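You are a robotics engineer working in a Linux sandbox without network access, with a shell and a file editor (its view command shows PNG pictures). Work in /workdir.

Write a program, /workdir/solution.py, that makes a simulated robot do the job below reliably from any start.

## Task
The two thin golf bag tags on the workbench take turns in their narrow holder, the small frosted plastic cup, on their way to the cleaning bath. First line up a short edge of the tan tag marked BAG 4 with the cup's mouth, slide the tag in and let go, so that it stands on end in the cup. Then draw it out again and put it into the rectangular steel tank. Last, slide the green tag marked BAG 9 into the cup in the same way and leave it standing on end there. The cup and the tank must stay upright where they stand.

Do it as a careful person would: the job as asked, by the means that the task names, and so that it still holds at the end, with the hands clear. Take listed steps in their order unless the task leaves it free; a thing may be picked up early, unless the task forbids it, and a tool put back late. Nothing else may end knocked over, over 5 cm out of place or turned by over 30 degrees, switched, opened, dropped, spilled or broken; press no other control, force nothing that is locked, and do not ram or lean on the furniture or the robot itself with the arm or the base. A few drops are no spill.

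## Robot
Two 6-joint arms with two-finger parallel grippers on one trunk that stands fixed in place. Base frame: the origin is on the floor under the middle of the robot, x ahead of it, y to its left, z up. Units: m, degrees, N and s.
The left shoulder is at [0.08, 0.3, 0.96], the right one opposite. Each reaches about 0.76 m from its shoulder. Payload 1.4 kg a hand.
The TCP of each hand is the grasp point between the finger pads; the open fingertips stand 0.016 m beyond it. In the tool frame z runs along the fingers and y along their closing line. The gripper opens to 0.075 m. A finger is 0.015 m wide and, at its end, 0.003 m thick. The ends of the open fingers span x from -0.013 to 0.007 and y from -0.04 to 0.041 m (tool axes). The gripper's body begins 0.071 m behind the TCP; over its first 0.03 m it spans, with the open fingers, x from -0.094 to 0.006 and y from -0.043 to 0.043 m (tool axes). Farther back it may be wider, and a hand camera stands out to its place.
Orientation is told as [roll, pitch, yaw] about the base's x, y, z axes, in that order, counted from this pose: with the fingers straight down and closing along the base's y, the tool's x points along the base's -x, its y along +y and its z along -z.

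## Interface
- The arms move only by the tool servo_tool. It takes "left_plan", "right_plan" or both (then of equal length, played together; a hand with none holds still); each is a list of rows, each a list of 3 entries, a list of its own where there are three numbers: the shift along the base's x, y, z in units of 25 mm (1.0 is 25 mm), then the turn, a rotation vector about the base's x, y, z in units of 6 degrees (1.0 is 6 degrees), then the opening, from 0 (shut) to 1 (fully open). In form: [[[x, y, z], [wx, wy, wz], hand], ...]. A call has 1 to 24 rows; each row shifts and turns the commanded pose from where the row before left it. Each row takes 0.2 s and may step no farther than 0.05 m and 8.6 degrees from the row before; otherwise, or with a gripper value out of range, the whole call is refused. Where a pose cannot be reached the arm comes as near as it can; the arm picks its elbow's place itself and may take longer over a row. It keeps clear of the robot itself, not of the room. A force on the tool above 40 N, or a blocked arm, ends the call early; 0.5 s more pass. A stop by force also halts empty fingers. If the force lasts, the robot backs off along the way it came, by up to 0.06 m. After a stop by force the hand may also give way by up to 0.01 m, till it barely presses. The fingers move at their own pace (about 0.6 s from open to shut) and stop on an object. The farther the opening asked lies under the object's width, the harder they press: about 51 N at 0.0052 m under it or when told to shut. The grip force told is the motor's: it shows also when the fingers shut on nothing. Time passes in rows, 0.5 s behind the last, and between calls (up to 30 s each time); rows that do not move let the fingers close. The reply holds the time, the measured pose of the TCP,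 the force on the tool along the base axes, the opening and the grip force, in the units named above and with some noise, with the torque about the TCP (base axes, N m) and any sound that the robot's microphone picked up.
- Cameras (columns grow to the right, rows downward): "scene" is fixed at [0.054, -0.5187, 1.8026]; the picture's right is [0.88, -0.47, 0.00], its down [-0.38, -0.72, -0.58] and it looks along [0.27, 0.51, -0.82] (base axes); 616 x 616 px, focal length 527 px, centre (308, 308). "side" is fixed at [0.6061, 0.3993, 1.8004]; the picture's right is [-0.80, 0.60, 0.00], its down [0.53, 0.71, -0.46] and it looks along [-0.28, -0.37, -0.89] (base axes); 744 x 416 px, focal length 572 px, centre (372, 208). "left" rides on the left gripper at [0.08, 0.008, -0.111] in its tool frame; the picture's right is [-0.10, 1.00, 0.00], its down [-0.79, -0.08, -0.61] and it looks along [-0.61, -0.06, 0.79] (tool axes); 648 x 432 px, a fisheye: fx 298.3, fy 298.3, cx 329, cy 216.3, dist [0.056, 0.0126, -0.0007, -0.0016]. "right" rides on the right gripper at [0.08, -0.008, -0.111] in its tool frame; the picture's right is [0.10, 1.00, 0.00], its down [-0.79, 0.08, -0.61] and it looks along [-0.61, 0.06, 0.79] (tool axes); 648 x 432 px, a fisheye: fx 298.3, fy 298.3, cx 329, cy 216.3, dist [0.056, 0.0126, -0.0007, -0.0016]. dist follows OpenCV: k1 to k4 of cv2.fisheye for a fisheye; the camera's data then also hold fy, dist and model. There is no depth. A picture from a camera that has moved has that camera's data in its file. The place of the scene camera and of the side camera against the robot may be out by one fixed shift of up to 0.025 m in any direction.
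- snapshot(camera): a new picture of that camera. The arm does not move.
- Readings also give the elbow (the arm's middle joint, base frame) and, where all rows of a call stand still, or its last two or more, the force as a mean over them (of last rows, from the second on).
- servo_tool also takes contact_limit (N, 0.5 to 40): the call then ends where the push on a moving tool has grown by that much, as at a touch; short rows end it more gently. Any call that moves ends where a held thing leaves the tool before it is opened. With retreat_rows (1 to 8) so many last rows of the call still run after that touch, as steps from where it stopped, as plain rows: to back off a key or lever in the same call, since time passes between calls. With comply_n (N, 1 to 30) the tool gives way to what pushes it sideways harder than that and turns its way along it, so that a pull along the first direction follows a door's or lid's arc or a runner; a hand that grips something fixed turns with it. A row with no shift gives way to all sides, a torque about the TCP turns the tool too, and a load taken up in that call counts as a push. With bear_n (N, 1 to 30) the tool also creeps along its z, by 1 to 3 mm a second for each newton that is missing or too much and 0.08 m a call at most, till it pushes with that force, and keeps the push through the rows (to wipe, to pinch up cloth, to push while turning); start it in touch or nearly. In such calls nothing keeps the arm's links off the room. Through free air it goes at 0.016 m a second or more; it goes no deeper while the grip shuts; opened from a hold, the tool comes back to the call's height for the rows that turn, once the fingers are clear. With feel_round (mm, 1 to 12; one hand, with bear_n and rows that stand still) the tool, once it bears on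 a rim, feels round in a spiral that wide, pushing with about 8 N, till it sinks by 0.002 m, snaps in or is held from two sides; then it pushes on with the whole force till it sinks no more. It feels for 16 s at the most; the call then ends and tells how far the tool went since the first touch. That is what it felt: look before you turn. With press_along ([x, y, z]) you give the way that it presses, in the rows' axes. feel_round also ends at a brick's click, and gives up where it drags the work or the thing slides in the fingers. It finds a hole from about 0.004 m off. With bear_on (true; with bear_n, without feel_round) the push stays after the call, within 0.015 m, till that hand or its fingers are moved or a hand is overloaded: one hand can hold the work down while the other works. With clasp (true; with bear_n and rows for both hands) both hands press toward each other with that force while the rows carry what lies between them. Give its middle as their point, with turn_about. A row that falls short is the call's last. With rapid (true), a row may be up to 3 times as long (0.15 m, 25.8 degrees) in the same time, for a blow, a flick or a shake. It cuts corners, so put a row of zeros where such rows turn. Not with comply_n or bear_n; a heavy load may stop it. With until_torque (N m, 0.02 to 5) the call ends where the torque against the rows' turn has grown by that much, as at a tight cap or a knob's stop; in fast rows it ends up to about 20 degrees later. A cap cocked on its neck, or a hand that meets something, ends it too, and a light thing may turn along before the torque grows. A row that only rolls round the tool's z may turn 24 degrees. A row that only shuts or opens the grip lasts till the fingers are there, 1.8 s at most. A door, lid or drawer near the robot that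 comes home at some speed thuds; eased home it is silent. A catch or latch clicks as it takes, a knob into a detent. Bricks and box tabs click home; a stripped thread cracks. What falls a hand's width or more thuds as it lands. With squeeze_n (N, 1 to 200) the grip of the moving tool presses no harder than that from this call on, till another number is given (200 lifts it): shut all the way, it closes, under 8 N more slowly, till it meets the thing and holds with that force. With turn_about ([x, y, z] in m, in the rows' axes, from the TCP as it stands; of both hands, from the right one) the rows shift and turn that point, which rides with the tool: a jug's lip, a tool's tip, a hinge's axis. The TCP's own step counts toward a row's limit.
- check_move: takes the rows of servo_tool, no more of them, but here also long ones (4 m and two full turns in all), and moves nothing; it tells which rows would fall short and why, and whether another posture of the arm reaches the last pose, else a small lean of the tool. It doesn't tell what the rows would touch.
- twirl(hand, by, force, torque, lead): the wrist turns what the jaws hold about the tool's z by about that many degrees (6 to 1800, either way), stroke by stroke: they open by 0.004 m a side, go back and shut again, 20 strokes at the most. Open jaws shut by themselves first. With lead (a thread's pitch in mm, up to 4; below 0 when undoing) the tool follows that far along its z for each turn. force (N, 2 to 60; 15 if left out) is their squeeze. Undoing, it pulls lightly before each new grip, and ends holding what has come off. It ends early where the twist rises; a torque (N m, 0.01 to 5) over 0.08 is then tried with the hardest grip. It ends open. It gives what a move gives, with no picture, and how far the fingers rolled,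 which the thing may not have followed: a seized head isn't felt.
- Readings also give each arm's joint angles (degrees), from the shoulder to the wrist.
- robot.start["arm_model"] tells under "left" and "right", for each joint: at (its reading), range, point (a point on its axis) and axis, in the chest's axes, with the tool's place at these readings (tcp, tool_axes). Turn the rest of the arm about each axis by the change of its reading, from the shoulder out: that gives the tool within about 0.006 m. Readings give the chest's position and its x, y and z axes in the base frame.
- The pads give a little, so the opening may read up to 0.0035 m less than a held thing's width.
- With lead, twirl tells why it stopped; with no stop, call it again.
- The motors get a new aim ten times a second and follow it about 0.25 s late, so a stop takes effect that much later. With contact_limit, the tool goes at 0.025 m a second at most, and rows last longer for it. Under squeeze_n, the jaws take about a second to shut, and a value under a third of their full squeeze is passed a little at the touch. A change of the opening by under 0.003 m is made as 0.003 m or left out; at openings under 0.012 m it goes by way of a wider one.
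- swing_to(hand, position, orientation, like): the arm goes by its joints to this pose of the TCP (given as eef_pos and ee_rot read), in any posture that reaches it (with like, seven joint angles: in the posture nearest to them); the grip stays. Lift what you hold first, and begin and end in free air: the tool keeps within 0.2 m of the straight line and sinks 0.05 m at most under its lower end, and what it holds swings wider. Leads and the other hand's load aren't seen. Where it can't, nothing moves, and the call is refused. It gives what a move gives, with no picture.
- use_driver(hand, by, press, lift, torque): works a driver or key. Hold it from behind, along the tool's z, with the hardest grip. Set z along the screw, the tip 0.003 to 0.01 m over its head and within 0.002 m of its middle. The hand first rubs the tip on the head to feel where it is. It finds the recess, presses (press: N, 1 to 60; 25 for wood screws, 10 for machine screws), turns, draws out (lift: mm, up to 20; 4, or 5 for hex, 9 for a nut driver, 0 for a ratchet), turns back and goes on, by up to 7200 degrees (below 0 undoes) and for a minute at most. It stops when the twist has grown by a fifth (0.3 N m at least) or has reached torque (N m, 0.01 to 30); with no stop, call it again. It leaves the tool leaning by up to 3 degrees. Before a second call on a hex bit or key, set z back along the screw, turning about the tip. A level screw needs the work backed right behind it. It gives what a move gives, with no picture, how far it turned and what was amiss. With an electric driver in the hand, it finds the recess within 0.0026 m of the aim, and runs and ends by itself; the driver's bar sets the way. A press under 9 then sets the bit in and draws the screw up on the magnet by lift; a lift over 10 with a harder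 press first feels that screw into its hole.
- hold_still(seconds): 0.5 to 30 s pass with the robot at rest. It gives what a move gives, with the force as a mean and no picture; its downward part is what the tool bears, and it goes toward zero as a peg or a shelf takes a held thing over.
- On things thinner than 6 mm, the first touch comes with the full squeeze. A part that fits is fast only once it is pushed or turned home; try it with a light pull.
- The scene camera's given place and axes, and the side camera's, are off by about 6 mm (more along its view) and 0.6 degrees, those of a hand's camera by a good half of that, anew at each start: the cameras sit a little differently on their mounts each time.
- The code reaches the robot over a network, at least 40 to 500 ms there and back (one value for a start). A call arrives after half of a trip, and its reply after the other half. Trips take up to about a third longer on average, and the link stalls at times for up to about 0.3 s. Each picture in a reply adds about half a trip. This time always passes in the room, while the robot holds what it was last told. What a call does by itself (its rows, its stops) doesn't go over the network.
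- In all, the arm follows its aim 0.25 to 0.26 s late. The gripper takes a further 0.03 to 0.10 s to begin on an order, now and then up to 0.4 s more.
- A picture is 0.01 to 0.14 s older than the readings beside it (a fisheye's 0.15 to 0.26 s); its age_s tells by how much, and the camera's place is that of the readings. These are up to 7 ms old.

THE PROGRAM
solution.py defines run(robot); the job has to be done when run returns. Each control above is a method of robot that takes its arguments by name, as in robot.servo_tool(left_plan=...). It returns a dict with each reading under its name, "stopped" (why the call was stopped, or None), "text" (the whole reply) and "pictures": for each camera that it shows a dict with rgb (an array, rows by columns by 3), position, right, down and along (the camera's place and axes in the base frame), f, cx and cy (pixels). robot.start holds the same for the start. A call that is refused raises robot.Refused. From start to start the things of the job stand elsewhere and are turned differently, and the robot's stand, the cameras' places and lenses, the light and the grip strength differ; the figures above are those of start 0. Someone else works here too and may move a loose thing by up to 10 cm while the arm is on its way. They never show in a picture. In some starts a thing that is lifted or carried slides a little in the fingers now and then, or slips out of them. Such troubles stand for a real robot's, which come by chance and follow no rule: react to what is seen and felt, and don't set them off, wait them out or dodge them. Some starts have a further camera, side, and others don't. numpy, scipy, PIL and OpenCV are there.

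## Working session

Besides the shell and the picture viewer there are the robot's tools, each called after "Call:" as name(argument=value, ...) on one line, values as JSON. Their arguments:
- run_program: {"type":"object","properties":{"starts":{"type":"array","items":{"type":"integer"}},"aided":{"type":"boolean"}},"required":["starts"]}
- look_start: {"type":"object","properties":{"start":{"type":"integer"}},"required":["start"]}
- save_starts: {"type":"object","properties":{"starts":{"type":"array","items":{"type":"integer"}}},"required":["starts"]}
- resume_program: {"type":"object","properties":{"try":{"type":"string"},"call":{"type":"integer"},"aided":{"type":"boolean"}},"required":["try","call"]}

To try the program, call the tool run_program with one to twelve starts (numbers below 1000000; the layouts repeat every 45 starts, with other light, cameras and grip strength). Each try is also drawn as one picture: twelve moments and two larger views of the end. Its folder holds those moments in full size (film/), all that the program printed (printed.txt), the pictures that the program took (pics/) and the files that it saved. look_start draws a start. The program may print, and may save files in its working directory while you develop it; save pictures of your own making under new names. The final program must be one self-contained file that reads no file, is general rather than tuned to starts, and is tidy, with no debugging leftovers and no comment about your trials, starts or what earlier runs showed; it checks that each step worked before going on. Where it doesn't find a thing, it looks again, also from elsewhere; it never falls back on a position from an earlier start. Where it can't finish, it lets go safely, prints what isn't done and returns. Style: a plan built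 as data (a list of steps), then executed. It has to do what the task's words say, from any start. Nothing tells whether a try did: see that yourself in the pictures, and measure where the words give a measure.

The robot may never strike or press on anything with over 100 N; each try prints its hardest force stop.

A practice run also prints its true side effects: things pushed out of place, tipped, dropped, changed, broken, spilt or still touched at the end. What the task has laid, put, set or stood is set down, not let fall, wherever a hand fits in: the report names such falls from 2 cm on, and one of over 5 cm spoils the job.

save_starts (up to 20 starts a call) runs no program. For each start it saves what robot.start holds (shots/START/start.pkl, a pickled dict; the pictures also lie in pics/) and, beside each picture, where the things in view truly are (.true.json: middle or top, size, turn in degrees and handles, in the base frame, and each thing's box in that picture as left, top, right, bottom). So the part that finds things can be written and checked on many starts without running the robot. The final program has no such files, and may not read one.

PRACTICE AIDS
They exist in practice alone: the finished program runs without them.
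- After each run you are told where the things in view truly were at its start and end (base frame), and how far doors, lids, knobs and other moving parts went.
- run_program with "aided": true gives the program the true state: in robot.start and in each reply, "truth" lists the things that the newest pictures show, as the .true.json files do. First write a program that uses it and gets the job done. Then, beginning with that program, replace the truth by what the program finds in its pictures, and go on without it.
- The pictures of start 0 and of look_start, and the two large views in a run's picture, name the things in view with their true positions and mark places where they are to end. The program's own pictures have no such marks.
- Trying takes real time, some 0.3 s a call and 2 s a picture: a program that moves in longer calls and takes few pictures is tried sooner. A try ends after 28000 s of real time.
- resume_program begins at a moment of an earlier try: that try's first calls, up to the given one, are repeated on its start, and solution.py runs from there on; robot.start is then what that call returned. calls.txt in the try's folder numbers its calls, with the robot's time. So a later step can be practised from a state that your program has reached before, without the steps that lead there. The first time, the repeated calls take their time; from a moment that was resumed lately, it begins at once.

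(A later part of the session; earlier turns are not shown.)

```bash
cd /workdir; cat src/7_job.py; cat dev/hook.py
```

```text
# ---------------------------------------------------------------- the job

HAND_CAMERA_DOUBT = 0.015, 4.0
TANK_PLACES = grid(span(0.02, 0.01), span(0.01, 0.01), [FLOOR])
MOST_FALL = 0.019
MOST_SETBACKS = 12


class Job:
    """The steps of the job. Each one checks its result and raises Trouble if it isn't right."""

    def __init__(self, robot):
        self.room = Room(robot)
        self.hands = [Hand(robot, self.room, name) for name in SIDES]
        self.hand = None  # the one at work; the other is parked
        self.where = dict.fromkeys((*TAGS, "cup", "tank"), "bench")
        self.room.survey(self.where, robot.start["pictures"])

    @property
    def holder(self):
        return next((hand for hand in self.hands if hand.tag), None)

    def use(self, hand):
        for other in self.hands:
            if other is not hand:
                other.park()
        self.hand = hand
        return hand

    # finding

    def survey(self):
        return self.room.survey([name for name, where in self.where.items() if where == "bench"])

    def require(self, *names):
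        """Make sure that it is known roughly where these things are."""
        for name in names:
            if name not in self.room.things and not self.search(name):
                raise Trouble(f"{called(name)} is nowhere to be seen")

    def search(self, name):
        """Look for a thing on the bench with the arms out of the way, then with the hands' cameras."""
        room, last = self.room, (self.hand.pose[0] if self.hand else WORK_AREA[0])
        self.use(None)
        if name in self.survey():
            return True
        spots = grid(room.front + np.array([0.03, 0.16]), span(0.36, 0.18), [BENCH])
        for spot in sorted(spots, key=lambda spot: norm(spot - last)):
            hand = self.use(self.hands[0] if spot[1] > 0 else self.hands[1])
            hand.travel(plan_look(hand, spot, 0.3))
            view = hand.look()
            found = find(view, name, (spot, (0.16, 0.2)), HAND_CAMERA_DOUBT)
            if found:
                room.things[name] = hand.learn(name, found[0], view)
                return True
        return False

    def locate(self, name, near=None):
        """Measure a thing from free air with the working hand's camera; returns the view."""
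        hand, room = self.hand, self.room
        for distance in (0.25, 0.33):
            hand.travel(plan_look(hand, place(room.things[name], HULLS[name].mean(0)), distance, near))
            fresh = name in self.survey()
            view = hand.look()
            found = find(view, name, room.area_of(name), HAND_CAMERA_DOUBT)
            if found:
                room.anchor(name, hand.learn(name, found[0], view), fresh)
                return view
        room.forget(name)
        raise Trouble(f"{called(name)} is not where it was seen")

    def measure(self, name, off=0.012):
        """Measure a thing again from close by; returns the view."""
        view = self.hand.look()
        found = refit(view, name, self.room.things[name], off)
        if not found:
            raise Trouble(f"{called(name)} is not seen under the hand")
        self.room.things[name] = self.hand.learn(name, found[0], view)
        return view

    def seen_in_cup(self, name, view):
        found = find_tag_in_cup(view, name, self.room.things["cup"])
        if found:
            self.room.things[name] = found[0]
        return bool(found)

    def is_in(self, name, vessel, near=None):
        """Look into the cup or the tank for a tag, from two sides if need be."""
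        self.require(vessel)
        hand = self.use(self.hand or self.hands[0 if self.room.things[vessel][0][1] > 0 else 1])
        radial = azimuth(self.room.things[vessel][0] - arm_base(hand.name))
        for rot in (hand_rotation(radial - 30, 0) if near is None else near, hand_rotation(radial + 40, 0)):
            view = self.locate(vessel, rot)
            if vessel == "cup" and self.seen_in_cup(name, view):
                return True
            if vessel == "tank" and tag_share_of_tank(view, self.room.things[vessel]) > 0.2:
                return True
        return False

    def take_stock(self, name):
        """After trouble: get the hands clear and find out where a tag is."""
        for hand in self.hands:
            hand.withdraw()
        if self.holder:
            return self.where[name]
        was, self.where[name] = self.where[name], "bench"
        self.room.forget(name)
        if name in self.survey():
            return "bench"
        for vessel in {"bench": [], "edges": ["cup"], "cup": ["cup"]}.get(was, ["tank", "cup"]):
            if self.is_in(name, vessel):
                self.where[name] = vessel
                break
        return self.where[name]

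    # the steps

    def pick_up(self, name):
        """Get a tag off the bench, held so that it can go deep into the cup."""
        for _ in range(4):
            self.require("cup", "tank")
            if self.holder:
                hand = self.use(self.holder)
                hand.look()
                onward = onward_costs(self.hands, name)
                cost = best_insertion(hand, hand.grip, later_costs(self.hands, name))[0]
                if (CUP_HEIGHT - FLOOR - insertion_depth(hand.grip) < MOST_FALL
                        and cost < min(onward.values()) + 4 * DETOUR_COST):
                    return
                self.set_down(plan_set_down(hand, onward))
            self.require(name)
            self.pinch(name)
        raise Trouble(f"the {name} tag can't be taken by its end")

    def pinch(self, name):
        room, looked = self.room, []
        while True:
            hand, tag, hold, opening = plan_pinch(self.hands, name, onward_costs(self.hands, name), self.hand)
            self.use(hand).opening = opening
            if hand in looked[-1:] or len(looked) > 2:
                break
            self.locate(name)
            looked.append(hand)
        room.things[name] = tag
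        hand.travel(shifted(compose(tag, hold), 0.05 * Z))
        for height, nudges in ((0.018, 1), (0.007, 2), (-0.0025, 0)):
            self.measure(name, 0.025 if height > 0.01 else 0.012)
            hand.move(shifted(compose(room.things[name], hold), height * Z), nudges=nudges)
        hand.set_opening(0)
        if not TAG_WIDTH - 0.004 < hand.width < opening - 0.004:
            raise Trouble(f"the fingers missed the {name} tag")
        self.take(name, "edges")
        hand.shift(0.045 * Z)

    def take(self, name, by):
        self.hand.hold(name, self.room.things[name])
        self.room.forget(name)
        self.where[name] = by

    def set_down(self, tag):
        hand, name = self.hand, self.hand.tag

        def lowered(height):
            pose = compose(tag, resting_hold(hand.grip))
            lowest = place(compose(pose, hand.grip), TAG_CORNERS)[:, 2].min()
            return shifted(pose, (height + max(BENCH - lowest, 0)) * Z)

        hand.travel(lowered(0.04))
        hand.look()
        hand.move(lowered(0.008), nudges=0)
        hand.move(lowered(-0.003), nudges=0)
        self.room.things[name] = tag
        self.where[name] = "bench"
        hand.let_go(min(hand.width + 0.014, FULL_OPENING))
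        hand.shift(0.05 * Z)

    def insert(self, name):
        """Hang the held tag over the cup's mouth, slide it in and let go."""
        self.require("cup", "tank")
        hand, room = self.use(self.holder), self.room

        def directions():
            return choose([best_insertion(hand, hand.grip, later_costs(self.hands, name))], "reach the cup")

        def over(height, *offset):
            return over_cup(hand.grip, room.things["cup"], towards, height, *offset)

        view = self.locate("cup", hand_rotation(directions()[0], 60))
        towards, _ = directions()
        hand.travel(over(0.018, *plan_sighting(hand, view, towards, 0.018, 0.9)))
        view = self.measure("cup", 0.02)
        towards, release = directions()
        offset = plan_sighting(hand, view, towards, 0.006, 0.42)
        hand.move(over(0.014, *offset), nudges=0)
        for _ in range(4):
            hand.move(over(0.006, *offset), nudges=1)
            self.measure("cup", 0.01)
            if norm(over(0.006, *offset)[0] - hand.pose[0]) < 0.0035:
                break
        else:
            raise Trouble(f"the {name} tag can't be lined up with the cup")
        hand.move(over(0.006))
        deepest = insertion_depth(hand.grip)
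        for depth in (0.008, 0.04):
            if hand.move(over(-depth), pace=0.008, nudges=1)[2] > 0.005:
                raise Trouble(f"the {name} tag catches on the cup")
        for towards in sweep(towards, release):
            hand.move(over(0.01 - deepest), pace=0.008, nudges=0)
        if hand.move(over(-deepest), pace=0.008, nudges=1)[2] > 0.005:
            raise Trouble(f"the {name} tag catches in the cup")
        self.where[name] = "cup"
        hand.let_go(PINCH_OPENING)
        hand.rise()
        if not self.is_in(name, "cup", hand_rotation(towards, 20)):
            raise Trouble(f"the {name} tag is not seen in the cup")

    def draw(self, name):
        """Take the tag in the cup by its faces and lift it out."""
        room = self.room
        self.require("cup", "tank")
        hand, tilt, towards, _ = plan_draw(self.hands, room.things[name])
        self.use(hand).opening = DRAW_OPENING
        if not self.is_in(name, "cup", hand_rotation(towards, tilt)):
            raise Trouble(f"the {name} tag is not seen in the cup")
        _, tilt, towards, out = plan_draw([hand], room.things[name])
        hand.travel(draw_pose(room.things["cup"], towards, tilt, -0.035))
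        for depth in (-0.012, -0.006, ENTRY_DEPTH):
            if not self.seen_in_cup(name, self.measure("cup", 0.025 if depth < -0.01 else 0.012)):
                raise Trouble(f"the {name} tag is not seen in the cup")
            cup, tag = room.things["cup"], room.things[name]
            across = heading(towards + 90)
            lean = dot(place(tag, TAG_LENGTH / 2 * X) - cup[0], across) * across
            entry = shifted(draw_pose(cup, towards, tilt, depth), 0.6 * lean)
            miss = hand.move(entry, pace=0.008, nudges=1 if depth > 0 else 2)
        if miss[2] > 0.004:
            raise Trouble("the fingers catch on the cup's mouth")
        hand.set_opening(0.016)
        hand.move(draw_pose(cup, towards, tilt, DRAW_DEPTH), pace=0.005, nudges=1)
        hand.set_opening(0)
        if abs(hand.width - 0.004) > 0.0018:
            raise Trouble(f"the fingers missed the {name} tag")
        room.things[name] = standing_pose(cup[0] + FLOOR * Z, towards + 90)
        self.take(name, "faces")
        for bearing, lift in [*((bearing, 0.04) for bearing in (towards, *sweep(towards, out))), (out, DRAW_LIFT)]:
            hand.move(shifted(draw_pose(cup, bearing, tilt, DRAW_DEPTH), lift * Z), nudges=0)

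    def lay_flat(self, poses):
        """Stand the tag that hangs from the hand on a floor, and ease it over as far as there is room."""
        hand = self.hand
        if hand.move(shifted(poses[0], 0.03 * Z), nudges=1)[2] > 0.015:
            raise Trouble(f"the {hand.tag} tag catches on something")
        hand.move(shifted(poses[0], -0.002 * Z), pace=0.008, nudges=0)
        hand.let_go(TIPPING[0][2])
        for pose, (_, _, opening) in zip(poses[1:], TIPPING):
            hand.opening = opening
            if norm(hand.move(pose, pace=0.005, nudges=0)) > 0.006:
                break
        hand.rise()

    def put_in_tank(self, name):
        self.require("tank")
        hand, room = self.use(self.holder), self.room

        def plan(near=None):
            return plan_tipping(hand, place(room.things["tank"], TANK_PLACES), near)

        def over_middle(height):
            tag = place(first, hand.grip[0])
            return shifted(first, (room.things["tank"][0] - tag) * [1, 1, 0] + height * Z)

        self.locate("tank", plan()[0][1])
        first = plan()[0]
        hand.travel(over_middle(0.11))
        hand.move(over_middle(0.08), nudges=0)
        self.measure("tank", 0.024)
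        poses = plan(first[1])
        first = poses[0]
        hand.move(over_middle(0.05), nudges=0)
        self.lay_flat(poses)
        self.where[name] = "tank"
        if not self.is_in(name, "tank"):
            raise Trouble(f"the {name} tag is not seen in the tank")

    def finish(self):
        """Put down what is still held, and take both hands out of the way."""
        for hand in self.hands:
            hand.withdraw()
        if self.holder:
            hand = self.use(self.holder)
            if self.where[hand.tag] == "edges":
                self.set_down(plan_set_down(hand, {hand: 0}))
            else:
                poses = plan_tipping(hand, self.room.bare_places())
                hand.travel(shifted(poses[0], 0.06 * Z))
                self.lay_flat(poses)
        self.use(None)


def called(name):
    return f"the {name} tag" if name in TAGS else f"the {name}"


Step = namedtuple("Step", "title action tag starts_from")

PLAN = [
    Step("pick up the tan tag", Job.pick_up, "tan", ("bench", "edges")),
    Step("stand the tan tag in the cup", Job.insert, "tan", ("edges",)),
    Step("draw the tan tag out of the cup", Job.draw, "tan", ("cup",)),
    Step("put the tan tag into the tank", Job.put_in_tank, "tan", ("faces",)),
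    Step("pick up the green tag", Job.pick_up, "green", ("bench", "edges")),
    Step("stand the green tag in the cup", Job.insert, "green", ("edges",)),
]


def step_for(tag, where):
    """The number of the first step that takes a tag on from where it is."""
    own = [number for number, step in enumerate(PLAN) if step.tag == tag]
    return next((number for number in own if where in PLAN[number].starts_from), own[-1] + 1)


def run(robot):
    job = Job(robot)
    number, setbacks, unsure = 0, 0, False
    while number < len(PLAN) and setbacks <= MOST_SETBACKS:
        step = PLAN[number]
        try:
            if unsure:
                number, unsure = step_for(step.tag, job.take_stock(step.tag)), False
            else:
                print(step.title)
                step.action(job, step.tag)
                number += 1
        except (Trouble, robot.Refused) as trouble:
            print(f"  trouble: {trouble}")
            setbacks, unsure = setbacks + 1, True
    for _ in range(3):
        try:
            job.finish()
            break
        except (Trouble, robot.Refused) as trouble:
            print(f"  trouble: {trouble}")
    print("Not done: " + "; ".join(step.title for step in PLAN[number:]) if number < len(PLAN) else "Done.")


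# ---------------------------------------------------------------- dev only
import pickle as _pk, time as _tm, traceback as _tb
np.set_printoptions(precision=1, suppress=True, linewidth=200)
class _Log:
    def __init__(s, robot):
        s.r, s.start, s.Refused, s.log = robot, robot.start, robot.Refused, [("start", {}, robot.start)]
    def __getattr__(s, n):
        f = getattr(s.r, n)
        def g(**k):
            r = f(**k); s.log.append((n, k, r))
            x = [f"{a}: {r[a]}" for a in r if 'reach' in a or 'sound' in a or 'heard' in a]
            if x or r.get("stopped"): _say("  !", r.get("stopped"), x)
            return r
        return g
_out = open("trace.txt", "w"); _print = print
def print(*a): _print(*a); _print(*a, file=_out, flush=True)
def _say(*a): _print(f"[{len(DEV.log) - 1}]", *a, file=_out, flush=True)
def _wrap(owner, name, after):
    f = owner[name] if isinstance(owner, dict) else getattr(owner, name)
    def g(*a, **k):
        r = f(*a, **k); after(r, *a, **k); return r
    if isinstance(owner, dict): owner[name] = g
    else: setattr(owner, name, g)
def _mm(v): return np.round(1000 * np.asarray(v), 1)
def _at(p): return f"{_mm(p[0])} az {azimuth(np.cross(p[1][:, 1], Z)):.0f} tilt {np.degrees(np.arctan2(p[1][:, 2] @ np.cross(p[1][:, 1], Z), -p[1][2, 2])):.0f}"
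_G = globals()
_wrap(Hand, "move", lambda r, h, p, **k: _say("  move", h.name[0], _mm(p[0]), "miss", _mm(h.pose[0] - p[0]), rotvec(h.pose[1] @ p[1].T), "F", h.reading[h.name + "_contact_force"]))
_wrap(Hand, "travel", lambda r, h, p: _say("  travel", h.name[0], _at(p), "slack %.0f" % slack(h.joints_for(p)), "miss", _mm(h.pose[0] - p[0])))
_wrap(Hand, "set_opening", lambda r, h, o: _say("  opening", o, h.width))
_wrap(Hand, "track", lambda r, h, v: _say("  grip", _mm(h.grip[0]), rotvec(h.grip[1] @ END_HOLD[1]), "w", h.width))
_wrap(Hand, "learn", lambda r, h, n, s, v: _say("  learn", n, _mm(r[0]), "yaw %.0f" % azimuth(r[1][:, 0]), "lean", rotvec(align(Z, s[1][:, 2]))[:2], "off", h.offsets))
_wrap(Room, "survey", lambda r, room, *a: _say("  survey", {n: tuple(int(x) for x in _mm(room.things[n][0])[:2]) for n in r}))
_wrap(_G, "find", lambda r, v, n, *a: v.dist is not None and _say("  find", n, r and round(float(r[1]), 2)))
_wrap(_G, "find_tag_in_cup", lambda r, v, n, c: _say("  in cup", n, r and (round(float(r[1]), 2), "top", _mm(place(r[0], .042 * X) - c[0]), "facing", int(azimuth(r[0][1][:, 2])))))
_wrap(_G, "choose", lambda r, o, what: _say("  choose", what, "%.0f" % min(x[0] for x in o), [getattr(x, "name", None) or round(float(x), 3) for x in r if np.isscalar(x) or isinstance(x, Hand)]))
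_wrap(_G, "tag_share_of_tank", lambda r, v, t: _say("  in tank %.2f" % r))
_wrap(Job, "take_stock", lambda r, j, n: print("  stock", n, r, "at call", len(DEV.log) - 1))
def _shares(name):
    def after(r, v, *a):
        if v.dist is not None and _tb.extract_stack()[-3].name in ("refit", "track"): _say("  ", name, "%.2f" % r[1])
    _wrap(_G, name, after)
for _n in ("fit_cup", "fit_tank", "fit_label"): _shares(_n)
_states = {}
_look = Hand.look
def _looking(h):
    _states[len(DEV.log)] = dict(hand=h.name, offsets=h.offsets, mount=h.mount, tag=h.tag, grip=h.grip, things=dict(h.room.things),
        reading={k: v for k, v in h.reading.items() if k not in ("pictures", "text")},
        by=[(f.f_code.co_name, f.f_locals.get("name")) for f, _ in _tb.walk_stack(__import__('sys')._getframe(1))][:4])
    return _look(h)
Hand.look = _looking
_run = run
def run(robot):
    global DEV
    DEV = L = _Log(robot); t = _tm.process_time()
    try: _run(L)
    except Exception: print(_tb.format_exc())
    finally:
        _pk.dump(L.log, open("log.pkl", "wb")); _pk.dump(_states, open("states.pkl", "wb")); print("calls", len(L.log) - 1, "cpu", round(_tm.process_time() - t))
```

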